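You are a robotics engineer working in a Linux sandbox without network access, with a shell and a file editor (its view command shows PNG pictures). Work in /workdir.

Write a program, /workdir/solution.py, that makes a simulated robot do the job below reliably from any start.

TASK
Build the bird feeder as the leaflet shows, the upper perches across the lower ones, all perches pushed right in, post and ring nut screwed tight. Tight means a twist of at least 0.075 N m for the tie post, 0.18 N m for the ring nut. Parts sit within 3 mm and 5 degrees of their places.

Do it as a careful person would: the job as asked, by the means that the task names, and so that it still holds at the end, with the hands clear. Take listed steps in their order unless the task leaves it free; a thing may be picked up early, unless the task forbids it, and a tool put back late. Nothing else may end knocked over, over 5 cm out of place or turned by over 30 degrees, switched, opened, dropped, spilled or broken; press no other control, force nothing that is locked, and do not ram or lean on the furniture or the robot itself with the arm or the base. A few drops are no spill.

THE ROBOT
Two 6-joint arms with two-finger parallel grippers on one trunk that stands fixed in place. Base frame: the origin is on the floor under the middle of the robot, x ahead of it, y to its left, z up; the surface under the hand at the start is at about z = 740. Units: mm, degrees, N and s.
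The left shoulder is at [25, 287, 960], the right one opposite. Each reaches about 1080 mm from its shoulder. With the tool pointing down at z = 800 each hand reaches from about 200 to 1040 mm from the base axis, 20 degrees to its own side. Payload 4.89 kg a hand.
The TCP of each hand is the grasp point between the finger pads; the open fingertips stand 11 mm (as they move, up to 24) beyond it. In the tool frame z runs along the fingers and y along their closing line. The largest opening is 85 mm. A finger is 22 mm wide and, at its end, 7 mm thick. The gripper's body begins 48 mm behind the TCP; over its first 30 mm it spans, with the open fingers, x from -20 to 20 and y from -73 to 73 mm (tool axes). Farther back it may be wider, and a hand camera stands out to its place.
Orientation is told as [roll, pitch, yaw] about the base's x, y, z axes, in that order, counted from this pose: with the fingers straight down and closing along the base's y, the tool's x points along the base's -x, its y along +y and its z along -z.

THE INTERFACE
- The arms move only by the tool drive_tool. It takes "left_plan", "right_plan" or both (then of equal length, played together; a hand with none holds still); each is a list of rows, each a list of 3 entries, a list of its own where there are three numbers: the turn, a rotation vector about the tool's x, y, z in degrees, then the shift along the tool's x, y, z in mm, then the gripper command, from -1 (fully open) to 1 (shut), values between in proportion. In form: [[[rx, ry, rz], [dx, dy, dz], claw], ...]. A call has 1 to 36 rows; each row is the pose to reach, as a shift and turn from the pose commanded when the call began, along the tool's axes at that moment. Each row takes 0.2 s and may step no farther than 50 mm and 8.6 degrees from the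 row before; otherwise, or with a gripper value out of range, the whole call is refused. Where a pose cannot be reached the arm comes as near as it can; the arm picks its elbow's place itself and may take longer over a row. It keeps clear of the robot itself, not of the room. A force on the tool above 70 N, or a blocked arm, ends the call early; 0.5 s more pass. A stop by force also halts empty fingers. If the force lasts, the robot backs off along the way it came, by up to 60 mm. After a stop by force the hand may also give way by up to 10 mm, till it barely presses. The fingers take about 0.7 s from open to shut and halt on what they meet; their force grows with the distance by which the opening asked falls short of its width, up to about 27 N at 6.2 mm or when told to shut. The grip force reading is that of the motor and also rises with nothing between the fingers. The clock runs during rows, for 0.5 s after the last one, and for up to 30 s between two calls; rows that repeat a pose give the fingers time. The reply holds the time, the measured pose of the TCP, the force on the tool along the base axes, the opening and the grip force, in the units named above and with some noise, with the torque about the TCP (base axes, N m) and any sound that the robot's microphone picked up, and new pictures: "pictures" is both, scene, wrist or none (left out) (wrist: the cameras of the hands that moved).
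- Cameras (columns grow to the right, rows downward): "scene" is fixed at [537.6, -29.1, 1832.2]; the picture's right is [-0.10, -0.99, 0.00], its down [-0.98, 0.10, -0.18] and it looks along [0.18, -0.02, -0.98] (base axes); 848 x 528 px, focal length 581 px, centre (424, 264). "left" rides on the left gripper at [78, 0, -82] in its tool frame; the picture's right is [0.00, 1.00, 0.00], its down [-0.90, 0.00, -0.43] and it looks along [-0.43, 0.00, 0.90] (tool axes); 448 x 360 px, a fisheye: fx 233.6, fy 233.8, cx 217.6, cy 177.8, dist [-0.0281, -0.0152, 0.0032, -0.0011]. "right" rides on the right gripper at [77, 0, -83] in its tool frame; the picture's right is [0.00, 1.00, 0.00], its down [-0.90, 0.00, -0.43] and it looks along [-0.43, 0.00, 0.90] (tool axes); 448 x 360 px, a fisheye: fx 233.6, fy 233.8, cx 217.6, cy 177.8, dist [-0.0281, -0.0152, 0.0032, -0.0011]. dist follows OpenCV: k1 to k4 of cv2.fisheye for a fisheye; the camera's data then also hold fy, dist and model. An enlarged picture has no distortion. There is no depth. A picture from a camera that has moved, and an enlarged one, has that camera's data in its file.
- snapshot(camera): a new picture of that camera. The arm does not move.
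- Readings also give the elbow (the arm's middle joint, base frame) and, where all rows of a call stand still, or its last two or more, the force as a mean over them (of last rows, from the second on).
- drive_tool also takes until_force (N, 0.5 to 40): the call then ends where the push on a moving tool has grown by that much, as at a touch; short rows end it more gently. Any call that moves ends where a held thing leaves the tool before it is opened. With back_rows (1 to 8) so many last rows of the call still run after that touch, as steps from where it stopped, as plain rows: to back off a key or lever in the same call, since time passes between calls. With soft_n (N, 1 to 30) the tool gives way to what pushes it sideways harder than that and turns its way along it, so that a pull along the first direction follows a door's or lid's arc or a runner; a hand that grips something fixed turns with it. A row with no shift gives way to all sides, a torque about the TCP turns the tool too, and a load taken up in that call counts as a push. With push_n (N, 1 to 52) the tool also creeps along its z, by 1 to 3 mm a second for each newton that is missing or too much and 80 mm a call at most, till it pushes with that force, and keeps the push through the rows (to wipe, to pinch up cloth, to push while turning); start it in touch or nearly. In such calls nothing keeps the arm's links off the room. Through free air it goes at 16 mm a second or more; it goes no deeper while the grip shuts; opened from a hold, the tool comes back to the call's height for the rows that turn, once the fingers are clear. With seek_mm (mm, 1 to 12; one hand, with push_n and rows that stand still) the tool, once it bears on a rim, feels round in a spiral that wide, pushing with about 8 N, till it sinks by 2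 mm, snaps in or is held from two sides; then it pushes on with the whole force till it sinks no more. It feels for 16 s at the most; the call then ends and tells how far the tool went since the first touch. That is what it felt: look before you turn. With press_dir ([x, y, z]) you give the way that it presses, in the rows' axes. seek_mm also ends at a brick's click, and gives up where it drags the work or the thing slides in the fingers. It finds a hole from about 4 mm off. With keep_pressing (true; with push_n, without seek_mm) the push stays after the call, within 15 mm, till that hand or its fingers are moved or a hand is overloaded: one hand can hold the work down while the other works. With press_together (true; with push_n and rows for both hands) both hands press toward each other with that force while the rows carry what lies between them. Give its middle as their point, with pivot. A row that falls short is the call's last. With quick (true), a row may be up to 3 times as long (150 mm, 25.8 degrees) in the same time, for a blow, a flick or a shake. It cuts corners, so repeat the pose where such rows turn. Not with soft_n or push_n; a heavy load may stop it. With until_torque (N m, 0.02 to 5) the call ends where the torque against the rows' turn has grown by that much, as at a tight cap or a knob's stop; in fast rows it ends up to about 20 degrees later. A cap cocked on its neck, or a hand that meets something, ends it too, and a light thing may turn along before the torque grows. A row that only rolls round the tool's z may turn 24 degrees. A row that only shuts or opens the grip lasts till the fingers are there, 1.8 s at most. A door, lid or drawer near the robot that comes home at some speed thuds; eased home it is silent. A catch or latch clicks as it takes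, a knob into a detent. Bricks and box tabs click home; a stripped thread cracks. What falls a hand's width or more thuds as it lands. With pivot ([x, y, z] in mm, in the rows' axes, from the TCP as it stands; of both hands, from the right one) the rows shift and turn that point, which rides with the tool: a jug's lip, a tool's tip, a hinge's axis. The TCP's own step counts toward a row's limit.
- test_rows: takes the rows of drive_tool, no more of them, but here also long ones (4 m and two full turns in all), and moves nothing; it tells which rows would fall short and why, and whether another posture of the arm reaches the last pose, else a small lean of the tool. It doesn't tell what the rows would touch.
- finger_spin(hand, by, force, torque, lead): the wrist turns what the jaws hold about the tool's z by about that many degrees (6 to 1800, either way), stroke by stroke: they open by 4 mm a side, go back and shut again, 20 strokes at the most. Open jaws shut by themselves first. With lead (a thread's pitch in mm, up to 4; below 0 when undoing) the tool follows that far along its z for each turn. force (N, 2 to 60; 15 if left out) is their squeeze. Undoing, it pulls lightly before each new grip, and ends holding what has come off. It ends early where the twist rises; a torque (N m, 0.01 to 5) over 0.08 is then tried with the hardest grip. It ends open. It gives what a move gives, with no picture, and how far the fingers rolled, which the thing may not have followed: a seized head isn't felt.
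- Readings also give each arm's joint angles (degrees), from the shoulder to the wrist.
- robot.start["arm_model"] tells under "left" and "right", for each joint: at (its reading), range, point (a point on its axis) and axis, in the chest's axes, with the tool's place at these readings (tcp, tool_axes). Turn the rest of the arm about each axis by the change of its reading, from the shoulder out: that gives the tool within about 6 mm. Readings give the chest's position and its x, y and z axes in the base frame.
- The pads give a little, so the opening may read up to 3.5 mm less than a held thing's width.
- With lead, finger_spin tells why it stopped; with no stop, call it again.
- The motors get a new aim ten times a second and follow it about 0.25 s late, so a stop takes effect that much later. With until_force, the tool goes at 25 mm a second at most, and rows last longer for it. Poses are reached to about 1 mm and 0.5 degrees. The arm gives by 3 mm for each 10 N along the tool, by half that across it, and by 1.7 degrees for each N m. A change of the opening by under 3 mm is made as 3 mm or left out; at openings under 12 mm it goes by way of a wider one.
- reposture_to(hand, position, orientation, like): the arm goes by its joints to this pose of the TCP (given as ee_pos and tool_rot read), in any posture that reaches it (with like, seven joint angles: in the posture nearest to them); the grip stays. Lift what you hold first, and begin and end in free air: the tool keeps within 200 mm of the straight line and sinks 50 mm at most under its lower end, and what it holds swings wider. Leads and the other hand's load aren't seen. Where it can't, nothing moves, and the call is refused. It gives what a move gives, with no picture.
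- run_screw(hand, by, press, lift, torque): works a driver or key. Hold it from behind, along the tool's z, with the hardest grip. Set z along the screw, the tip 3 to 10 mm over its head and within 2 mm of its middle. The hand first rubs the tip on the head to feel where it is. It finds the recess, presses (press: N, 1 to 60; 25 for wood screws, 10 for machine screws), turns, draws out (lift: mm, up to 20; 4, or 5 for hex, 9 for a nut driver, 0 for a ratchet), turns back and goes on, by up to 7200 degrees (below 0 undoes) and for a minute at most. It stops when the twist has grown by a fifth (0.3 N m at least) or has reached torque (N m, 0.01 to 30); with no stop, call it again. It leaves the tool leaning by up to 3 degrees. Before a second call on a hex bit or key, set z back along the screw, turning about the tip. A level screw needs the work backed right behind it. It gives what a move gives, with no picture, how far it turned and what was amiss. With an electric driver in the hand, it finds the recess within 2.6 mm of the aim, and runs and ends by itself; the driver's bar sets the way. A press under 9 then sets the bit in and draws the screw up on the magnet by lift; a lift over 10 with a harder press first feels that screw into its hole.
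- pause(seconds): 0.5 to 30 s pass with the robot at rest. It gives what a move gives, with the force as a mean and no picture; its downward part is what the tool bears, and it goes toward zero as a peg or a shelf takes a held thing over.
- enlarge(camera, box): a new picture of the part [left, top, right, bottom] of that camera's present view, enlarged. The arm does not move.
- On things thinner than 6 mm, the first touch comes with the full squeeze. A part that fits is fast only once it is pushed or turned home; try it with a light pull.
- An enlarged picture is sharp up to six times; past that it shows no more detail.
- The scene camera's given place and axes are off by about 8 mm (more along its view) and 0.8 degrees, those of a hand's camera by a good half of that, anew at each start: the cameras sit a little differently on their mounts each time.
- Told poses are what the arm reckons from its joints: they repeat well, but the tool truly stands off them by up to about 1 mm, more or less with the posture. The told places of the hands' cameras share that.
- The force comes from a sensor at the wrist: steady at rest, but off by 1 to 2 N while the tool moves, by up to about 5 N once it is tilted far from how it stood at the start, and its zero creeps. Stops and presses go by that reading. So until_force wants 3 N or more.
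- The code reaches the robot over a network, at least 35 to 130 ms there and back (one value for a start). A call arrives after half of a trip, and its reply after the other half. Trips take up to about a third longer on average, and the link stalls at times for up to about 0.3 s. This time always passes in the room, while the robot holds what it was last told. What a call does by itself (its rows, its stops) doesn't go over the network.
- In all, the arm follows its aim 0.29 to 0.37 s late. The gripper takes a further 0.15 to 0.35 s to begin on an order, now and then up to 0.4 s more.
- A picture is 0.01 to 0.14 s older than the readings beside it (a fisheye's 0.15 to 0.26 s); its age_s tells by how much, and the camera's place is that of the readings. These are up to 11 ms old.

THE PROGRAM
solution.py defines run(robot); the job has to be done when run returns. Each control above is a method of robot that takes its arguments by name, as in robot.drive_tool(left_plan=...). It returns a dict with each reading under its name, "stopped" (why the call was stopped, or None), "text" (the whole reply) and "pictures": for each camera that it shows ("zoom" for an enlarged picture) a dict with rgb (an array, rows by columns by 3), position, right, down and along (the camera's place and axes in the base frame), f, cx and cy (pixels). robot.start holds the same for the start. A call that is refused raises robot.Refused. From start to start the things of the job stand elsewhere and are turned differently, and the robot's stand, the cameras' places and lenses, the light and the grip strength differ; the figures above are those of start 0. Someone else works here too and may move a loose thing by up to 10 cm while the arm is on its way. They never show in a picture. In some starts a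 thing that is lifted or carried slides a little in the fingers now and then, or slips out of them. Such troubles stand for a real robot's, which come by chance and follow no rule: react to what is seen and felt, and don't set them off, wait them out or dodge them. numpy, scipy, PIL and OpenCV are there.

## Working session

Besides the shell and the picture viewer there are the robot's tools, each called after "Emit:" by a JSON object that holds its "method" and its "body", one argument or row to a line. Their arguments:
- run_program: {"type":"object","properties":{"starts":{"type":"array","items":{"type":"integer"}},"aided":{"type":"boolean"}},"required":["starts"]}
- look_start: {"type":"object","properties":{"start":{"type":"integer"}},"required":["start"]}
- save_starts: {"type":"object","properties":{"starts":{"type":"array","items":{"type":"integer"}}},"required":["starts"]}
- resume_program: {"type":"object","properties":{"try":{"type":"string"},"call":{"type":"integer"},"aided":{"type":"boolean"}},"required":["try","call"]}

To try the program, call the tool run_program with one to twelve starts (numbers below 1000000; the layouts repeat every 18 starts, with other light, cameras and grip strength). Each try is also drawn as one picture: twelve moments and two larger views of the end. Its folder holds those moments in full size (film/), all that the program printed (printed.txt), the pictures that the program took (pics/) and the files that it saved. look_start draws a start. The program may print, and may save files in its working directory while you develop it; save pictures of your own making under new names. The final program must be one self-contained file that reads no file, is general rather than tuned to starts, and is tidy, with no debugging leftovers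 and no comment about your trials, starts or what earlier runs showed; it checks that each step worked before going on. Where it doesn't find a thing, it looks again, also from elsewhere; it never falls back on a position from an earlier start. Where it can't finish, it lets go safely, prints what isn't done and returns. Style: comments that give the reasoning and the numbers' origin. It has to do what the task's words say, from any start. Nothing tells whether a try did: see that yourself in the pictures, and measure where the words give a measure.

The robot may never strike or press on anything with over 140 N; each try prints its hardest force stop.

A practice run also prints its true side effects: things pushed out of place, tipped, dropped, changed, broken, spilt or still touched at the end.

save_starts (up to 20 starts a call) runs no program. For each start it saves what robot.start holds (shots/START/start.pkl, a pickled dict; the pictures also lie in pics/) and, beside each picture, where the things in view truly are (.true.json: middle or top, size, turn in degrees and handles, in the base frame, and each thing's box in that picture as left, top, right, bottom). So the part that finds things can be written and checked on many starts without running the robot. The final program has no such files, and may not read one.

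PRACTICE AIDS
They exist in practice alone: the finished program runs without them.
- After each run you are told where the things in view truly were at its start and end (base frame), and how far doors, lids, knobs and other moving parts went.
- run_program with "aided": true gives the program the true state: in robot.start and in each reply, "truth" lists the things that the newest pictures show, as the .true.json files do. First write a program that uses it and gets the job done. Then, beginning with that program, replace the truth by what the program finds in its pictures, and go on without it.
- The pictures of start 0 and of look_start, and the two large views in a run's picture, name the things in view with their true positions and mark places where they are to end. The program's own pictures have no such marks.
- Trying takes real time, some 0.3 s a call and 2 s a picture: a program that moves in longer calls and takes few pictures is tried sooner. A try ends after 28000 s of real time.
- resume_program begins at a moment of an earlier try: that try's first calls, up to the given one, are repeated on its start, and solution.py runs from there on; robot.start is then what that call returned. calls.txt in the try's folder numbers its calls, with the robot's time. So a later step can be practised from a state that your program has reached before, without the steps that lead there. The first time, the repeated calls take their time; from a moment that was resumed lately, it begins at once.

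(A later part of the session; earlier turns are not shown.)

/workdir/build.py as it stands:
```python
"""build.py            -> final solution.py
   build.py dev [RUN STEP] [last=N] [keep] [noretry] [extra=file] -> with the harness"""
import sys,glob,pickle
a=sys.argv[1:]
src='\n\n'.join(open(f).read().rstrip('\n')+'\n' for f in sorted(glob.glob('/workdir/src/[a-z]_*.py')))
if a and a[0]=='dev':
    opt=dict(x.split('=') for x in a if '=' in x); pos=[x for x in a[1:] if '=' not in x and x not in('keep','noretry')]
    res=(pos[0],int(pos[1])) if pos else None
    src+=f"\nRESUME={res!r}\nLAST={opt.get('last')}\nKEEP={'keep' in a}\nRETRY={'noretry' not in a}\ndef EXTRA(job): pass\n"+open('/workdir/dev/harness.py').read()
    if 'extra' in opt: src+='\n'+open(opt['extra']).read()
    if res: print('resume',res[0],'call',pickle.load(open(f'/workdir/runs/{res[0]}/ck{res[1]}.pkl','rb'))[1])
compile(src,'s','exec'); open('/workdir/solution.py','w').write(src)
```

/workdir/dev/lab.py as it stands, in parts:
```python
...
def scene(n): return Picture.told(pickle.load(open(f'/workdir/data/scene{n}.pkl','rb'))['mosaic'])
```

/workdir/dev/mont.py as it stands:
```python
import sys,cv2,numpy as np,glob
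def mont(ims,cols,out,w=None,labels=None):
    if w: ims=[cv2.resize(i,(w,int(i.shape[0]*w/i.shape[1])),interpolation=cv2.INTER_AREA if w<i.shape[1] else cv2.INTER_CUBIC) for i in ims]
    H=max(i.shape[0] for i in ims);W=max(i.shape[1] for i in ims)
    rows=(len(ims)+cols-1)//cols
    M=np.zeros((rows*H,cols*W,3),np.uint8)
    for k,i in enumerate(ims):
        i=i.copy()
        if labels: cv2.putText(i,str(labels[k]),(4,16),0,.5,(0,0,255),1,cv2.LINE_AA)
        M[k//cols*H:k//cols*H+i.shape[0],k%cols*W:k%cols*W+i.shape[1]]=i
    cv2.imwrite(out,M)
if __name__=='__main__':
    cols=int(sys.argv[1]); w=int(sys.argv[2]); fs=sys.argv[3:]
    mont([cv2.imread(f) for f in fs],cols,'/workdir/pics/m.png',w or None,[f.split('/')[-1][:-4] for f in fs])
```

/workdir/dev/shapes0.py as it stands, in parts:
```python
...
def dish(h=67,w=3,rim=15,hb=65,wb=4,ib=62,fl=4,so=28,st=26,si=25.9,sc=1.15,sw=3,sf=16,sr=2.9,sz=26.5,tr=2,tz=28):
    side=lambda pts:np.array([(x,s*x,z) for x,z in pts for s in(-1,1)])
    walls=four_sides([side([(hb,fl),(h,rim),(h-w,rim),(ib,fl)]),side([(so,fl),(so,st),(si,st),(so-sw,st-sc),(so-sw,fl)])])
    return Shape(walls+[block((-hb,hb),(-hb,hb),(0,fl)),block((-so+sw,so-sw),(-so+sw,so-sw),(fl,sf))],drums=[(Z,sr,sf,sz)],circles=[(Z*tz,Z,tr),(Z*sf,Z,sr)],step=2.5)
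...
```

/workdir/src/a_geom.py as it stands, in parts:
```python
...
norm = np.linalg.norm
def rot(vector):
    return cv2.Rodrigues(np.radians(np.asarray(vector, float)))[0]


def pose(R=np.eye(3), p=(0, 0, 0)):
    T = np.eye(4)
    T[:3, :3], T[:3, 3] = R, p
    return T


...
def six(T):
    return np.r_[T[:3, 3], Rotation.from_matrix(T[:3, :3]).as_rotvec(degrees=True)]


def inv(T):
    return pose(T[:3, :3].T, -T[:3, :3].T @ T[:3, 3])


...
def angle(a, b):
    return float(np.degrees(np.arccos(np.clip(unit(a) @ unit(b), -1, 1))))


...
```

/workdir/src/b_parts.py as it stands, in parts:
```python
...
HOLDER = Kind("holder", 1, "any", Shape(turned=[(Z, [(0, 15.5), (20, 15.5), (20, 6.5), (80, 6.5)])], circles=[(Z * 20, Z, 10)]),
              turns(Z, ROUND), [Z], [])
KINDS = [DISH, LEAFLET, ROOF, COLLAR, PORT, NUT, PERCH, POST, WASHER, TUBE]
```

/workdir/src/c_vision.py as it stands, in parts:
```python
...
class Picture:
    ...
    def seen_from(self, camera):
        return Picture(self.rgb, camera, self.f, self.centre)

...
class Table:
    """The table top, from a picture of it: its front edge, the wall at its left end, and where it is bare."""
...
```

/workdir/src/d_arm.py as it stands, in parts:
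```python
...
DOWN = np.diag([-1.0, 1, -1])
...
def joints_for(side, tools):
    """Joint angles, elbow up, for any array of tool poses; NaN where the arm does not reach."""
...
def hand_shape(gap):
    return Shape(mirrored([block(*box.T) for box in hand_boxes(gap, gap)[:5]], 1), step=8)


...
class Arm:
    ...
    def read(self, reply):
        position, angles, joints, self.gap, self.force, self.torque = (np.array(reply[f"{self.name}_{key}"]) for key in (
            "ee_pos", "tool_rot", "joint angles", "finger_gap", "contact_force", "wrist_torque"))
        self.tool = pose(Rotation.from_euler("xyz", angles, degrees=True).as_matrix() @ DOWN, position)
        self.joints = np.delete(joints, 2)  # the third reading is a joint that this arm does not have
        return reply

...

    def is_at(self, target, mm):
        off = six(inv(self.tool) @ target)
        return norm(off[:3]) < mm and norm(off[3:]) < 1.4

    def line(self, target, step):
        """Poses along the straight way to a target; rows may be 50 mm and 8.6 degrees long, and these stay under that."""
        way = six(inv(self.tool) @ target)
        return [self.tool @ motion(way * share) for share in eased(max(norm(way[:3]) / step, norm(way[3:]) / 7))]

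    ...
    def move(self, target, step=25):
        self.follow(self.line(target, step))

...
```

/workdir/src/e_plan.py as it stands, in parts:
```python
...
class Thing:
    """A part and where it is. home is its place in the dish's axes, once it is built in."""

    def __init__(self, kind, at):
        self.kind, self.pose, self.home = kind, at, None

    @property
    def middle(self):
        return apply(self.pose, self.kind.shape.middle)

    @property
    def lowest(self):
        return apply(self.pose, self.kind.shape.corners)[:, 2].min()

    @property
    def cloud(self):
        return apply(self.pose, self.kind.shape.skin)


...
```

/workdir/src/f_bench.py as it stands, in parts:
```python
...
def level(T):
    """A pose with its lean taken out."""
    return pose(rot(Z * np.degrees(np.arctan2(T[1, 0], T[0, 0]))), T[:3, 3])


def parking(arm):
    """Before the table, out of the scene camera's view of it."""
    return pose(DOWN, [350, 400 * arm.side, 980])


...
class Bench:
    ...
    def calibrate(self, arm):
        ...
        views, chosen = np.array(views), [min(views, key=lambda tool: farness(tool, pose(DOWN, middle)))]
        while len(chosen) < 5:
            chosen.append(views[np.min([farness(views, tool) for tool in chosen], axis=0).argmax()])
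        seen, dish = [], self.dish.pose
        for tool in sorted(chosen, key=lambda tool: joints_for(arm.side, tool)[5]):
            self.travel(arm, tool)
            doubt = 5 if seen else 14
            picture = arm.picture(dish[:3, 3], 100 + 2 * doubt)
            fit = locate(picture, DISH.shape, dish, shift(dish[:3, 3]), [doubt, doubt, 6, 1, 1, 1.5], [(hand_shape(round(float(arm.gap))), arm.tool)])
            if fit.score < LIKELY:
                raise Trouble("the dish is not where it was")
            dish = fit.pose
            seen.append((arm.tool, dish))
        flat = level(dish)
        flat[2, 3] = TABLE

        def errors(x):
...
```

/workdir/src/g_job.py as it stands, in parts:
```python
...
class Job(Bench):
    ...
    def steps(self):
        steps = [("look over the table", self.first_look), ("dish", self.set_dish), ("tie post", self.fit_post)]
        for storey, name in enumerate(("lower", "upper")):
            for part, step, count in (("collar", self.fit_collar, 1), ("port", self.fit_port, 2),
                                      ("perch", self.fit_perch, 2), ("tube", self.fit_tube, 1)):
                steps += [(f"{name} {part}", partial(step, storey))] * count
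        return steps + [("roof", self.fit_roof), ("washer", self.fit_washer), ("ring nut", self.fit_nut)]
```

```bash
cd /workdir; python3 - <<'E'
p='src/d_arm.py'; s=open(p).read()
s=s.replace("""        position, angles, joints, self.gap, self.force, self.torque = (np.array(reply[f"{self.name}_{key}"]) for key in (
            "ee_pos", "tool_rot", "joint angles", "finger_gap", "contact_force", "wrist_torque"))
""","""        position, angles, joints, self.force, self.torque = (np.array(reply[f"{self.name}_{key}"]) for key in (
            "ee_pos", "tool_rot", "joint angles", "contact_force", "wrist_torque"))
        self.gap = float(reply[f"{self.name}_finger_gap"])
""")
s=s.replace("""    def is_at(""","""    @property
    def hand(self):
        \"\"\"The hand as something that hides things from a camera.\"\"\"
        return hand_shape(round(self.gap)), self.tool

    def is_at(""")
open(p,'w').write(s)
p='src/f_bench.py'; s=open(p).read()
s=s.replace("(hand_shape(round(float(arm.gap))), arm.tool)","arm.hand").replace("float(arm.gap)","arm.gap")
open(p,'w').write(s)
E
cd dev; cat > mock.py <<'E'
"""planning only: a kinematic robot and perfect looks"""
from lab import *
import traceback
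K={k.name:k for k in KINDS}
class Rob:
    class Refused(Exception): pass
    def __init__(s,n):
        s.start=pickle.load(open(f'../shots/{n}/start.pkl','rb')); s.rep={k:v for k,v in s.start.items() if k!='pictures'}; s.rows=0; s.calls=0
    def drive_tool(s,**kw):
        nm='left' if 'left_plan' in kw else 'right'; sd=1 if nm=='left' else -1; s.calls+=1
        T0=pose(Rotation.from_euler('xyz',s.rep[nm+'_tool_rot'],degrees=True).as_matrix()@DOWN,s.rep[nm+'_ee_pos']); P=T0
        for r,d,c in kw[nm+'_plan']:
            T=T0@pose(rot(r),d); D=six(inv(P)@T); s.rows+=1
            assert norm(D[:3])<=50 and norm(D[3:])<=8.6,D
            P=T
            if np.isnan(joints_for(sd,T)[0]): s.out=getattr(s,'out',0)+1
        g=(1-c)*42.5
        s.rep.update({nm+'_ee_pos':T[:3,3],nm+'_tool_rot':Rotation.from_matrix(T[:3,:3]@DOWN).as_euler('xyz',degrees=True),nm+'_finger_gap':g if g>0 else s.w[nm],'stopped':None})
        return dict(s.rep)
    def finger_spin(s,**k): return {**s.rep,'stopped':'x'}
class M(Job):
    def first_look(s):
        for arm in s.arms: arm.move(parking(arm),40)
        F=pickle.load(open(f'../data/found{s.n}.pkl','rb')); s.things=[Thing(K[nm],T) for nm,T in F]
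        s.things+=[Thing(HOLDER,T) for nm,T in F if nm=='post']
        s.dish=s.things[0]; s.dish.pose=level(s.dish.pose); s.dish.pose[2,3]=740; s.dish.home=np.eye(4)
        s.table=Table(scene(s.n).seen_from(pickle.load(open('../data/poses.pkl','rb'))[s.n][0]),s.dish.middle)
    def look_at_part(s,*a): pass
    def look_at_feeder(s,*a): return True
    def look_at_load(s,*a): pass
    def close_on(s,arm,tool,width): s.robot.w[arm.name]=width; Job.close_on(s,arm,tool,width)
_choose=choose; last=[None]
def choose(side,grasps,sites,limit=np.inf):
    p=_choose(side,grasps,sites,limit)
    if p: costs.append(('LR'[side<0],p[0],len(sites),[round(angle(T[:3,2],-Z)) for T in p[2]]))
    return p
import lab; lab.choose=choose
import builtins
for n in map(int,sys.argv[1:]):
    r=Rob(n); r.w={}; j=M(r); j.n=n; line=[]; t00=time.time()
    for name,step in j.steps():
        costs=[]; t0=time.time(); pr=builtins.print; builtins.print=lambda *a,**k:None
        try: step()
        except Trouble as e: line.append(f'{name}: {e}'); break
        finally: builtins.print=pr
        c=[x for x in costs if x[2]==2][-1:] or costs[-1:]
        w=max([x[1] for x in costs if x[2]==1],default=0)
        if c: line.append(f"{name.split()[-1][:3]}{c[0][0]}{c[0][1]:.0f}/{w:.0f}@{'>'.join(map(str,c[0][3]))}"+(f'({time.time()-t0:.0f}s)' if time.time()-t0>12 else ''))
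    print(n,j.dish.pose[:2,3].round(),*line,f'calls {r.calls} rows {r.rows} out {getattr(r,"out",0)} {time.time()-t00:.0f}s',flush=True)
E
OMP_NUM_THREADS=1 python3 mock.py 0
```

```text
Traceback (most recent call last):
  File "/workdir/dev/mock.py", line 43, in <module>
    try: step()
         ~~~~^^
  File "/workdir/dev/mock.py", line 24, in first_look
    F=pickle.load(open(f'../data/found{s.n}.pkl','rb')); s.things=[Thing(K[nm],T) for nm,T in F]
                                                                         ~^^^^
KeyError: 'holder'
```

```bash
cd /workdir/dev; sed -i "s/^K={k.name:k for k in KINDS}/K={k.name:k for k in KINDS}; K['holder']=POST/; s/if nm=='post'\]/if nm=='holder']/" mock.py; OMP_NUM_THREADS=1 python3 mock.py 0
```

```text
0 [688. -40.] disL2/2@0 posR2/4@45>45 colL3/0@45>45 porL4/1@15>15 porL8/1@15>15 perR11/3@1>15 perR11/3@1>15 tubL3/0@45>45 colL2/0@30>30 upper port: no port can be taken calls 244 rows 1845 out 0 27s
```

```bash
cd /workdir; python3 build.py dev keep last=10
```

```text
(no output)
```

Emit:
{"method": "run_program", "body": {
  "starts": [0],
  "aided": true
}}

```text
start 0: the program ran to its end; ended at 190 s after 98 calls; force stops 0; side effects: bf dish is still touched; bf post is still touched; picture: runs/012_start0/film.png
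truly, at the start (base frame, mm): seed dish middle [792.0, 3.0, 754.0], turned -99.0 degrees; port collar middle [874.0, 362.0, 781.0], turned 66.0 degrees; feeding port middle [783.0, 351.0, 763.0], turned 136.0 degrees; perch middle [661.0, -253.0, 762.0], turned -85.0 degrees; feeding port middle [680.0, 87.0, 754.0], turned 24.0 degrees; perch middle [703.0, -249.0, 762.0], turned -85.0 degrees; seed tube middle [772.0, 281.0, 769.0], turned 72.0 degrees; port collar middle [881.0, 211.0, 781.0], turned -30.0 degrees; feeding port middle [700.0, 375.0, 763.0], turned 79.0 degrees; perch middle [745.0, -245.0, 762.0], turned -85.0 degrees; feeding port middle [715.0, 118.0, 752.0], turned 38.0 degrees; perch middle [787.0, -241.0, 762.0], turned -85.0 degrees; seed tube middle [754.0, 194.0, 769.0], turned -92.0 degrees; feeder roof middle [940.0, -343.0, 765.0], turned 176.0 degrees; rain washer middle [766.0, -360.0, 753.0], turned -103.0 degrees; tie post middle [776.0, -402.0, 866.0], turned -85.0 degrees
truly, at the end (base frame, mm): seed dish middle [800.0, -14.0, 754.0], turned -90.0 degrees; port collar middle [874.0, 362.0, 781.0], turned 66.0 degrees; feeding port middle [783.0, 351.0, 763.0], turned 136.0 degrees; perch middle [661.0, -253.0, 762.0], turned -85.0 degrees; feeding port middle [680.0, 87.0, 754.0], turned 24.0 degrees; perch middle [703.0, -249.0, 762.0], turned -85.0 degrees; seed tube middle [772.0, 281.0, 769.0], turned 72.0 degrees; port collar middle [881.0, 211.0, 781.0], turned -30.0 degrees; feeding port middle [700.0, 375.0, 763.0], turned 79.0 degrees; perch middle [745.0, -245.0, 762.0], turned -85.0 degrees; feeding port middle [715.0, 118.0, 752.0], turned 38.0 degrees; perch middle [787.0, -241.0, 762.0], turned -85.0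 degrees; seed tube middle [754.0, 194.0, 769.0], turned -92.0 degrees; feeder roof middle [940.0, -343.0, 765.0], turned 176.0 degrees; rain washer middle [766.0, -360.0, 753.0], turned -103.0 degrees; tie post middle [799.0, -16.0, 892.0], turned 20.0 degrees
FAILED 2 tie post e "solution.py", line 1711, in run
    else: step()
          ~~~~^^
  File "solution.py", line 1531, in fit_post
    self.put_on(POST, [home], self.dish, 12, 12, [self.right], seat=5)
    ~~~~~~~~~~~^^^^^^^^^^^^^^^^^^^^^^^^^^^^^^^^^^^^^^^^^^^^^^^^^^^^^^^
  File "solution.py", line 1511, in put_on
    raise Trouble(f"the {kind.name} does not go home")
<run_path>.Trouble: the post does not go home
```

```bash
cd /workdir; grep -v recognised runs/012_start0/log.txt | cut -c1-220 | head -120
```

```text
=== 0 look over the table call 0 real 0s
  #1 3s l 11  p[ 349.9  400.2 1092.1] r[0. 0. 0.] F[0.  0.1 0.2] g85.1 left joints allow a turn about the tool's z of: [150.0, -190.0]
  #2 5s l 6  p[349.7 400.  980.9] r[0. 0. 0.] F[-0.2  0.   0.3] g85.1 left joints allow a turn about the tool's z of: [150.0, -190.0]
  #3 8s r 12  p[ 350.  -400.4 1051.1] r[-0. -0.  0.] F[ 0.7  0.2 -0.3] g85.1 right joints allow a turn about the tool's z of: [190.0, -150.0]
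  #4 9s r 3  p[ 349.7 -399.2  980.3] r[-0.  0.  0.] F[0.1 0.2 0.2] g85.1 right joints allow a turn about the tool's z of: [190.0, -150.0]
  #20 fit dish 0.62 n1073 at [777.7   3.9 754.6] moved [-0.1 -0.  -0.   0.1  0.4  0. ] vs truth [-14.3   0.9   0.6] 0.2s
  #21 20s l 19  p[747.6 102.9 884.1] r[  21.  -19. -107.] F[ 0.3  3.2 -0.8] g85.1 left joints allow a turn about the tool's z of: [80.0, -260.0]
  #22 fit dish 0.58 n1104 at [800.9  10.4 751.5] moved [23.4  6.6 -2.5  0.1 -0.5  0.1] vs truth [ 8.9  7.4 -2.5] 0.2s
  #23 22s l 9  p[777.2  -0.5 920.8] r[  -0.   15. -100.] F[-2.1  0.  -0.2] g85.1 left joints allow a turn about the tool's z of: [100.0, -250.0]
  #24 fit dish 0.60 n1023 at [799.7  11.4 755.5] moved [-1.2  1.   4.1  0.3  0.1 -0.4] vs truth [7.7 8.4 1.5] 0.2s
  #25 27s l 18  p[738.7   4.4 915.7] r[0. 0. 0.] F[ 0.1  0.  -0.1] g85.1 left joints allow a turn about the tool's z of: [190.0, -150.0]
  #26 fit dish 0.59 n1166 at [783.6   6.6 752.8] moved [-16.3  -4.8  -2.8  -0.1   0.9   0. ] vs truth [-8.4  3.6 -1.2] 0.2s
  #27 32s l 18  p[776.8   8.3 920.4] r[  0.  15. 100.] F[-0.1  0.9 -1.1] g85.1 left joints allow a turn about the tool's z of: [290.0, -50.0]
  #28 fit dish 0.58 n1024 at [790.9  -7.7 755.3] moved [  7.4 -14.6   2.5  -0.9  -0.2  -0.1] vs truth [ -1.1 -10.7   1.3] 0.2s
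  #29 35s l 9  p[746.9 -96.  884.4] r[-22. -19. 107.] F[-3.9 -0.2  0.4] g85.1 left joints allow a turn about the tool's z of: [310.0, -30.0]
  #30 fit dish 0.55 n1072 at [792.4  -6.4 747.6] moved [ 1.5  1.4 -7.6 -0.1 -0.   0.1] vs truth [ 0.4 -9.4 -6.4] 0.2s
  #31 42s l 28  p[349.7 400.6 979.6] r[-0.  0.  0.] F[0.3 0.1 0. ] g85.1 left joints allow a turn about the tool's z of: [150.0, -190.0]
  #32 47s r 19  p[748.6 -95.3 883.8] r[-21. -19. 107.] F[ 0.  -0.5 -0.8] g85.1 right joints allow a turn about the tool's z of: [260.0, -80.0]
  #33 fit dish 0.49 n1072 at [792.2   5.1 750.4] moved [14.6  1.1 -3.6 -0.4  0.  -0.3] vs truth [ 0.2  2.1 -3.6] 0.2s
  #34 50s r 9  p[777.1   7.4 919.4] r[  0.  15. 100.] F[ 0.3 -0.9  0.1] g85.1 right joints allow a turn about the tool's z of: [250.0, -100.0]
  #35 fit dish 0.57 n1021 at [791.8   2.4 750.5] moved [-0.5 -2.7  0.2  0.1  0.1 -0.1] vs truth [-0.2 -0.6 -3.5] 0.2s
  #36 54s r 18  p[737.6   3.  915. ] r[-0. -0.  0.] F[ 0.7  0.3 -0.5] g85.1 right joints allow a turn about the tool's z of: [150.0, -190.0]
  #37 fit dish 0.57 n1115 at [793.1   4.5 750.3] moved [ 1.3  2.3 -0.2  0.5 -0.   0.1] vs truth [ 1.1  1.5 -3.7] 0.2s
  #38 59s r 18  p[776.5   0.9 919.5] r[   0.   15. -100.] F[ 0.8 -0.1 -0.7] g85.1 right joints allow a turn about the tool's z of: [50.0, -290.0]
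  #39 fit dish 0.56 n1023 at [793.9   3.9 750.7] moved [ 0.8 -0.6  0.4 -0.2 -0.2 -0.1] vs truth [ 1.9  0.9 -3.3] 0.2s
  #40 62s r 9  p[746.2 103.2 883.1] r[  21.  -19. -107.] F[-0.7 -1.7  0.3] g85.1 right joints allow a turn about the tool's z of: [30.0, -310.0]
  #41 fit dish 0.59 n1083 at [794.7   1.7 751.6] moved [ 0.9 -2.3  0.8 -0.1 -0.2  0.1] vs truth [ 2.7 -1.3 -2.4] 0.2s
  #41 fit dish 0.62 n1073 at [777.6   3.9 754.1] moved [-0.1  0.   0.1  0.   0.1  0.3] vs truth [-14.4   0.9   0.1] 0.2s
=== 1 dish call 41 real 82s
  plan L 1.6 z[ 0. -0. -1.] x[-1.   0.2 -0. ] 0.0s
  #42 82s l 1  p[349.8 400.1 979.8] r[-0.  0.  0.] F[ 0.  -0.2 -0.2] g67.2 left joints allow a turn about the tool's z of: [150.0, -190.0]
  #43 88s r 28  p[ 349.1 -399.2  979.7] r[ 0. -0. -0.] F[ 0.4  0.2 -0.1] g85.1 right joints allow a turn about the tool's z of: [190.0, -150.0]
  #44 95s l 26  p[792.6   2.9 834.5] r[  0.   0. -10.] F[-0.4  0.9 -0.1] g67.2 left joints allow a turn about the tool's z of: [180.0, -160.0]
  #45 fit dish 0.58 n931 at [793.5   2.7 754.1] moved [ 0.3 -0.3  0.  -0.1 -0.1  0.1] vs truth [ 1.5 -0.3  0.1] 0.2s
  plan L 1.6 z[ 0. -0. -1.] x[-1.   0.2 -0. ] 0.0s
  #46 96s l 1  p[792.6   3.  834.5] r[  0.   0. -10.] F[-0.4  0.9  0. ] g67.2 left joints allow a turn about the tool's z of: [180.0, -160.0]
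  #47 97s l 2  p[793.6   2.9 835.6] r[ 0.  0. -9.] F[-0.9  0.   0. ] g67.2 left joints allow a turn about the tool's z of: [180.0, -160.0]
  #48 98s l 2  p[793.4   2.7 811. ] r[  0.   0. -10.] F[0.1 0.1 0.5] g67.2 left joints allow a turn about the tool's z of: [180.0, -160.0]
  #49 102s l 13 {'until_force': 5} p[793.2   3.  770.4] r[ 0.  0. -9.] F[-0.5 -0.6  0.3] g67.2 left joints allow a turn about the tool's z of: [180.0, -160.0]
  #50 104s l 1  p[793.2   3.1 770.5] r[ 0.  0. -9.] F[-0.7 -0.3  2.5] g56.0 left joints allow a turn about the tool's z of: [180.0, -160.0]
  #51 106s l 8  p[793.6   2.9 784.7] r[ 0.  0. -9.] F[-0.2  0.6 -3.7] g56.0 left joints allow a turn about the tool's z of: [180.0, -160.0]
  #52 114s l 36  p[799.6 -16.  784. ] r[-0. -0.  0.] F[-1.2  0.6 -3.8] g56.0 left joints allow a turn about the tool's z of: [190.0, -150.0]
  #53 115s l 1  p[799.9 -15.2 785. ] r[ 0. -0.  0.] F[-1.4  0.6 -3.5] g56.0 left joints allow a turn about the tool's z of: [190.0, -150.0]
  #54 118s l 10 {'until_force': 4} p[799.2 -15.6 770.2] r[ 0. -0.  0.] F[-0.6  0.2  0.6] g56.0 left joints allow a turn about the tool's z of: [190.0, -150.0]
  #55 119s l 1  p[799.4 -15.7 769.5] r[ 0. -0.  0.] F[-0.4 -0.5  0.3] g68.9 left joints allow a turn about the tool's z of: [190.0, -150.0]
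  #56 122s l 9  p[798.9 -15.6 834.4] r[ 0. -0.  0.] F[ 0.1  0.1 -0.3] g68.9 left joints allow a turn about the tool's z of: [190.0, -150.0]
  #57 fit dish 0.56 n949 at [799.5 -16.4 754.3] moved [-0.1 -0.5  0.5 -0.1 -0.  -0. ] vs truth [ 0.5 -0.4  0.3] 0.2s
=== 2 tie post call 57 real 136s
  plan L 3.2 z[-0.  -0.5 -0.9] x[ 0.   0.9 -0.5] 0.0s
  plan L 3.2 z[-0.  -0.5 -0.9] x[ 0.   0.9 -0.5] 0.0s
  #58 123s l 1  p[799.  -15.6 834.3] r[ 0. -0.  0.] F[-0.1  0.2 -0.4] g68.9 left joints allow a turn about the tool's z of: [190.0, -150.0]
  #59 128s l 22  p[799.7  30.5 831. ] r[ -0. -30. -90.] F[ 1.8  2.5 -0.5] g68.9 left joints allow a turn about the tool's z of: [90.0, -250.0]
  #60 fit dish 0.54 n1043 at [799.8 -15.9 754.2] moved [ 0.3  0.6 -0.   0.  -0.  -0. ] vs truth [0.8 0.1 0.2] 0.2s
  plan L 3.2 z[-0.  -0.5 -0.9] x[ 0.   0.9 -0.5] 0.0s
  #61 130s l 1  p[799.7  30.5 831.2] r[ -0. -30. -90.] F[ 1.3  2.3 -0.8] g68.9 left joints allow a turn about the tool's z of: [90.0, -250.0]
  #62 131s l 2  p[799.7  31.3 830.3] r[ -0. -30. -90.] F[ 1.8  2.2 -0.3] g68.9 left joints allow a turn about the tool's z of: [90.0, -250.0]
  #63 132s l 2  p[800.2  18.2 809.7] r[  0. -30. -90.] F[ 1.8  2.9 -0.3] g68.9 left joints allow a turn about the tool's z of: [90.0, -250.0]
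  #64 135s l 13 {'until_force': 5} p[799.5  -1.6 774.1] r[ -0. -30. -90.] F[ 2.   2.9 -0.9] g68.9 left joints allow a turn about the tool's z of: [100.0, -250.0]
  #65 137s l 1  p[799.5  -1.5 774.2] r[ -0. -30. -90.] F[ 2.2  3.2 -0.6] g56.0 left joints allow a turn about the tool's z of: [100.0, -250.0]
  plan R 1.9 z[ 0.7 -0.2 -0.7] x[-0.7  0.2 -0.7] z[ 0.   0.7 -0.7] x[-0.  -0.7 -0.7] 0.2s
  plan R 1.9 z[ 0.7 -0.2 -0.7] x[-0.7  0.2 -0.7] z[ 0.   0.7 -0.7] x[-0.  -0.7 -0.7] 0.2s
  #66 140s r 1  p[ 349.2 -399.3  979.7] r[ 0. -0. -0.] F[ 0.1 -0.3 -0.4] g24.1 right joints allow a turn about the tool's z of: [190.0, -150.0]
  #67 145s r 18  p[ 723.9 -388.7  918.8] r[ -0. -45. -15.] F[-1.2 -2.2  0.2] g24.1 right joints allow a turn about the tool's z of: [170.0, -180.0]
  #68 fit post 0.54 n176 at [ 777.7 -402.2  862.7] moved [ 1.3  0.5 -0.   0.7  1.1  0. ] vs truth [ 1.7 -0.2 -3.3] 0.1s
  plan R 1.9 z[ 0.7 -0.2 -0.7] x[-0.7  0.2 -0.7] z[ 0.   0.7 -0.7] x[-0.  -0.7 -0.7] 0.1s
  #69 146s r 1  p[ 723.9 -388.8  918.9] r[ -0. -45. -15.] F[-1.5 -2.1  0.3] g24.1 right joints allow a turn about the tool's z of: [170.0, -180.0]
  #70 147s r 2  p[ 727.2 -388.7  920. ] r[  0. -44. -15.] F[-1.6 -2.1 -0.2] g24.1 right joints allow a turn about the tool's z of: [170.0, -180.0]
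  #71 148s r 2  p[ 742.8 -393.4  902.3] r[  0. -44. -15.] F[-1.4 -2.7 -0.1] g24.1 right joints allow a turn about the tool's z of: [170.0, -180.0]
  #72 152s r 13 {'until_force': 5} p[ 770.2 -400.7  874.2] r[  0. -44. -15.] F[-1.8 -2.4  0.4] g24.1 right joints allow a turn about the tool's z of: [170.0, -180.0]
  #73 153s r 1  p[ 770.2 -400.7  874.3] r[  0. -44. -15.] F[-1.7 -2.8  0.5] g12.9 right joints allow a turn about the tool's z of: [170.0, -180.0]
  #74 156s r 9  p[ 770.5 -400.7  918.8] r[  0. -44. -15.] F[-1.4 -2.8 -1.8] g12.9 right joints allow a turn about the tool's z of: [170.0, -180.0]
  plan R 0.3 z[ 0.   0.7 -0.7] x[ 0.  -0.7 -0.7] 0.0s
  #75 164s r 35  p[800.5 -23.6 912.3] r[ -0. -45.  90.] F[-0.4  0.1 -2.2] g12.9 right joints allow a turn about the tool's z of: [250.0, -90.0]
  #76 fit post 0.47 n173 at [800.5 -15.4 901. ] moved [-0.3 -0.4 -0.   0.  -1.2 -0. ] vs truth [ 0.5  2.6 -3. ] 0.1s
  #77 fit dish 0.41 n727 at [799.4 -15.3 753.6] moved [-0.5  0.6 -0.7  0.   0.1 -0.2] vs truth [ 0.4  0.7 -0.4] 0.2s
  #78 166s r 2  p[799.6 -23.3 901.2] r[  1. -44.  89.] F[-0.2  1.  -1.3] g12.9 right joints allow a turn about the tool's z of: [250.0, -90.0]
  #79 fit post 0.52 n173 at [799.6 -15.6 889.8] moved [ 0.  -0.1 -0.2  0.  -0.2 -0. ] vs truth [-0.4  1.4 -3.2] 0.1s
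  #80 fit dish 0.44 n784 at [799.3 -15.5 753.5] moved [-0.  -0.2 -0.1 -0.   0.   0. ] vs truth [ 0.3  0.5 -0.5] 0.2s
  #81 167s r 2  p[799.6 -23.2 899. ] r[ -0. -44.  90.] F[-0.4  0.7 -1.8] g12.9 right joints allow a turn about the tool's z of: [250.0, -90.0]
  #82 170s r 17 {'until_force': 8} p[800.2 -23.4 893.5] r[ -0. -44.  90.] F[-0.1  0.4  1.1] g12.9 right joints allow a turn about the tool's z of: [250.0, -90.0] stopped in row 11 (right hand): the force on the tool chan
  #83 172s r 3  p[799.  -23.2 900.7] r[ -0. -44.  90.] F[-0.1  1.1 -2.5] g12.9 right joints allow a turn about the tool's z of: [250.0, -90.0]
  #84 fit post 0.51 n173 at [799.1 -15.7 889.4] moved [ 0.1  0.  -0.2  0.1 -0.2 -0.1] vs truth [ 0.1  2.3 -2.6] 0.2s
  #85 fit dish 0.46 n779 at [799.4 -14.9 753.6] moved [ 0.1  0.6  0.1  0.1 -0.  -0. ] vs truth [-0.6  0.1 -0.4] 0.2s
  #86 173s r 2  p[799.2 -22.2 898.1] r[  1. -44.  89.] F[ 0.3  0.6 -1.9] g12.9 right joints allow a turn about the tool's z of: [250.0, -90.0]
  #87 176s r 16 {'until_force': 8} p[799.9 -23.1 890.6] r[  0. -44.  90.] F[ 0.1  0.5 -1.7] g12.9 right joints allow a turn about the tool's z of: [250.0, -90.0] stopped in row 12 (right hand): the force on the tool chan
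  #88 178s r 6  p[799.7 -21.7 901. ] r[ -0. -43.  90.] F[ 0.2  0.6 -2.7] g12.9 right joints allow a turn about the tool's z of: [250.0, -90.0]
  #89 fit post 0.47 n173 at [799.8 -14.1 889.9] moved [-0.2 -0.  -0.   0.1 -1.2 -0.1] vs truth [-0.2  1.9 -3.1] 0.1s
  #90 fit dish 0.43 n782 at [799.8 -14.3 753.4] moved [ 0.4  0.5 -0.1 -0.1  0.  -0.1] vs truth [-0.2  0.7 -0.6] 0.2s
  #91 180s r 2  p[799.8 -21.5 898.5] r[  1. -42.  89.] F[ 0.   0.7 -2.2] g12.9 right joints allow a turn about the tool's z of: [250.0, -90.0]
  #92 183s r 17 {'until_force': 8} p[799.8 -21.6 893.4] r[  1. -42.  89.] F[-0.1  1.4 -0.6] g12.9 right joints allow a turn about the tool's z of: [250.0, -90.0] stopped in row 11 (right hand): the force on the tool chan
  #93 184s r 3  p[799.9 -21.6 900.8] r[  0. -43.  90.] F[-0.4  0.4 -2.2] g12.9 right joints allow a turn about the tool's z of: [250.0, -90.0]
  #94 fit post 0.46 n173 at [800.  -14.3 889.5] moved [ 0.1  0.  -0.1 -0.1 -0.   0.1] vs truth [-0.   1.7 -2.5] 0.1s
  #95 fit dish 0.45 n772 at [799.7 -14.  753.4] moved [-0.1  0.4 -0.   0.  -0.  -0. ] vs truth [-0.3  1.  -0.6] 0.2s
  #96 186s r 2  p[799.9 -21.4 898.1] r[  0. -42.  90.] F[ 0.   0.5 -2. ] g12.9 right joints allow a turn about the tool's z of: [250.0, -90.0]
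  #97 189s r 16 {'until_force': 8} p[800.7 -21.5 893.5] r[  0. -42.  89.] F[0.  0.4 0.2] g12.9 right joints allow a turn about the tool's z of: [250.0, -90.0] stopped in row 11 (right hand): the force on the tool changed
  #98 190s r 3  p[799.5 -21.3 900.6] r[  0. -42.  89.] F[ 0.1  1.  -2.6] g12.9 right joints allow a turn about the tool's z of: [250.0, -90.0]
Traceback (most recent call last):
  File "solution.py", line 1711, in run
    else: step()
          ~~~~^^
  File "solution.py", line 1531, in fit_post
    self.put_on(POST, [home], self.dish, 12, 12, [self.right], seat=5)
    ~~~~~~~~~~~^^^^^^^^^^^^^^^^^^^^^^^^^^^^^^^^^^^^^^^^^^^^^^^^^^^^^^^
  File "solution.py", line 1511, in put_on
    raise Trouble(f"the {kind.name} does not go home")
<run_path>.Trouble: the post does not go home

mounts [[-8.49, -3.28, -1.03, 0.39, -0.47, 0.02], [0.73, -0.57, -3.5, 0.2, -0.16, 0.05]]
```

```bash
cd /workdir && ls && wc -l src/*.py dev/harness.py build.py && cat build.py && cat dev/harness.py
```

```text
build.py
data
dev
pics
runs
shots
solution.py
src
start0
tab.py
  193 src/a_geom.py
   80 src/b_parts.py
  363 src/c_vision.py
  166 src/d_arm.py
  263 src/e_plan.py
  301 src/f_bench.py
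  230 src/g_job.py
  109 dev/harness.py
   12 build.py
 1717 total
"""build.py            -> final solution.py
   build.py dev [RUN STEP] [last=N] [keep] [noretry] [extra=file] -> with the harness"""
import sys,glob,pickle
a=sys.argv[1:]
src='\n\n'.join(open(f).read().rstrip('\n')+'\n' for f in sorted(glob.glob('/workdir/src/[a-z]_*.py')))
if a and a[0]=='dev':
    opt=dict(x.split('=') for x in a if '=' in x); pos=[x for x in a[1:] if '=' not in x and x not in('keep','noretry')]
    res=(pos[0],int(pos[1])) if pos else None
    src+=f"\nRESUME={res!r}\nLAST={opt.get('last')}\nKEEP={'keep' in a}\nRETRY={'noretry' not in a}\ndef EXTRA(job): pass\n"+open('/workdir/dev/harness.py').read()
    if 'extra' in opt: src+='\n'+open(opt['extra']).read()
    if res: print('resume',res[0],'call',pickle.load(open(f'/workdir/runs/{res[0]}/ck{res[1]}.pkl','rb'))[1])
compile(src,'s','exec'); open('/workdir/solution.py','w').write(src)


# ======================================================== development harness
import pickle as _pk, time as _tm, os as _os, traceback as _tb, glob as _gl, json as _js
np.set_printoptions(precision=1, suppress=True, linewidth=200)
_LOG = open('log.txt', 'w', buffering=1)
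def _log(*a): print(*a, file=_LOG)
_KINDS = {k.name + str(k.count): k for k in KINDS + [HOLDER, CRADLE]}
class _Proxy:
    def __init__(s, r): s._r = r; s.n = 0; s.start = r.start; s.Refused = r.Refused; s.truth = None; s.t = 0
    def __getattr__(s, name):
        f = getattr(s._r, name)
        def g(**kw):
            s.n += 1
            r = f(**kw)
            if r.get('truth'): s.truth = r['truth']
            s.t = r.get('time_s', s.t)
            if name not in ('enlarge', 'snapshot'):
                sd = 'left' if 'left_plan' in kw or kw.get('hand') == 'left' else 'right'
                rows = kw.get(sd + '_plan')
                o = {k: v for k, v in kw.items() if not k.endswith('_plan')}
                extra = [l for l in r['text'].split('\n') if not l.startswith(('left_', 'right_', 'chest', 'time', 'truth'))]
                _log(f"  #{s.n} {s.t:.0f}s {sd[0]} {len(rows) if rows else name} {o or ''} p{np.array(r[sd+'_ee_pos'])} r{np.array(r[sd+'_tool_rot']).round()} F{np.array(r[sd+'_contact_force'])} g{r[sd+'_finger_gap']}", *extra)
            return r
        return g
def _flat(o, memo):
    """classes of the solution cannot be pickled by name here, so they are stored as tagged dicts"""
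    if isinstance(o, _Proxy): return ('@robot',)
    if isinstance(o, Kind): return ('@kind', o.name + str(o.count))
    if type(o).__name__ in ('Job', 'Arm', 'Thing', 'Table'):
        if id(o) in memo: return ('@ref', id(o))
        memo[id(o)] = 1
        return ('@obj', id(o), type(o).__name__, {k: _flat(v, memo) for k, v in o.__dict__.items()})
    if isinstance(o, (list, tuple)): return ('@seq', type(o).__name__, [_flat(v, memo) for v in o])
    return ('@val', o)
def _unflat(o, memo):
    if o[0] == '@robot': return _ROBOT
    if o[0] == '@kind': return _KINDS[o[1]]
    if o[0] == '@ref': return memo[o[1]]
    if o[0] == '@obj':
        x = memo[o[1]] = object.__new__(globals()[o[2]])
        for k, v in o[3].items(): setattr(x, k, _unflat(v, memo))
        return x
    if o[0] == '@seq': return {'list': list, 'tuple': tuple}[o[1]](_unflat(v, memo) for v in o[2])
    return o[1]
def _draw(p, items, name):
    im = ((p.rgb[:, :, ::-1] / 255.) ** .6 * 255).astype(np.uint8); sc = min(2, 900 / p.size.max())
    im = cv2.resize(im, None, fx=sc, fy=sc, interpolation=cv2.INTER_CUBIC)
    for sh, T, bl in items:
        for x, y in p.lines(sh, T, bl)[1]:
            cv2.circle(im, (int(((x + .5) * sc - .5) * 16), int(((y + .5) * sc - .5) * 16)), 10, (0, 0, 255), -1, cv2.LINE_AA, 4)
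    _os.makedirs('fits', exist_ok=True); cv2.imwrite(f'fits/{name}.jpg', im)
_locate, _depth = locate, [0]
_NAMES = {id(k.shape): k.name for k in KINDS}
def locate(picture, shape, expected, frame, sigma, blockers=(), tries=24, keep=4):
    t0 = _tm.time(); fit = _locate(picture, shape, expected, frame, sigma, blockers, tries, keep)
    if not _depth[0]:
        nm = _NAMES.get(id(shape), 'feeder'); c = apply(fit.pose, shape.middle); tr = ''
        if _ROBOT.truth:
            e = min((c - t['centre'] for t in _ROBOT.truth), key=norm); tr = f'vs truth {e}' if norm(e) < 15 else ''
        _log(f"  #{_ROBOT.n} fit {nm} {fit.score:.2f} n{fit.count} at {c} moved {six(inv(frame) @ fit.pose @ inv(expected) @ frame)} {tr} {_tm.time()-t0:.1f}s")
        if picture.size.max() <= 448:
            _draw(picture, [(shape, fit.pose, blockers)], f'{_ROBOT.n:04d}_{nm.replace(" ", "")}')
            if KEEP:
                _pk.dump(dict(rgb=picture.rgb, camera=picture.camera, f=picture.f, centre=picture.centre, pose=fit.pose, expected=expected, frame=frame, sigma=sigma,
                          blockers=[(_NAMES.get(id(s)) or round(float(np.abs(s.solids[0][:, 1]).min() * 2)), T) for s, T in blockers]), open(f'fits/{_ROBOT.n:04d}_{nm.replace(" ", "")}.pkl', 'wb'))
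    return fit
_recognise = recognise
def recognise(picture, kind, ups, spot, known):
    _depth[0] += 1
    try: fit = _recognise(picture, kind, ups, spot, known)
    finally: _depth[0] -= 1
    if fit and fit.merit > .3: _log(f"  recognised {kind.name} {fit.merit:.2f} at {apply(fit.pose, kind.shape.middle)} up {fit.pose[2,:3]}")
    return fit
_choose = choose
def choose(side, grasps, sites, limit=np.inf):
    t0 = _tm.time(); p = _choose(side, grasps, sites, limit)
    _log(f"  plan {'LR'[side<0]}", p and f"{p[0]:.1f} " + ' '.join(f"z{T[:3,2]} x{T[:3,0]}" for T in p[2]), f"{_tm.time()-t0:.1f}s")
    return p
_route = route
def route(*a):
    t0 = _tm.time(); r = _route(*a)
    if _tm.time() - t0 > 2: _log(f'  route {len(r)} rows {_tm.time()-t0:.1f}s')
    return r
def run(robot):
    global _ROBOT
    _ROBOT = _Proxy(robot); first = 0
    if RESUME:
        first, _ROBOT.n, flat = _pk.load(open(f'/workdir/runs/{RESUME[0]}/ck{RESUME[1]}.pkl', 'rb'))
        job = _unflat(flat, {})
        if 'scene' not in robot.start.get('pictures', {}): _ROBOT.start = {**robot.start, 'pictures': {'scene': {'rgb': np.zeros((528, 848, 3))}}}
    else:
        job = Job(_ROBOT)
    t0 = _tm.time()
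    for k, (name, step) in list(enumerate(job.steps()))[first:LAST]:
        _pk.dump((k, _ROBOT.n, _flat(job, {})), open(f'ck{k}.pkl', 'wb'))
        _log(f'=== {k} {name} call {_ROBOT.n} real {_tm.time()-t0:.0f}s')
        try:
            if hasattr(job, 'attempt') and RETRY:
                if not job.attempt(name, step): print('GAVE UP', k, name); break
            else: step()
        except Exception:
            _log(_tb.format_exc()); print('FAILED', k, name, _tb.format_exc()[-400:]); break
    else:
        k += 1
        _pk.dump((k, _ROBOT.n, _flat(job, {})), open(f'ck{k}.pkl', 'wb'))
        _log(f'=== {k} end call {_ROBOT.n} real {_tm.time()-t0:.0f}s')
        EXTRA(job)
    _log('mounts', [six(a.mount).round(2).tolist() for a in job.arms])
```

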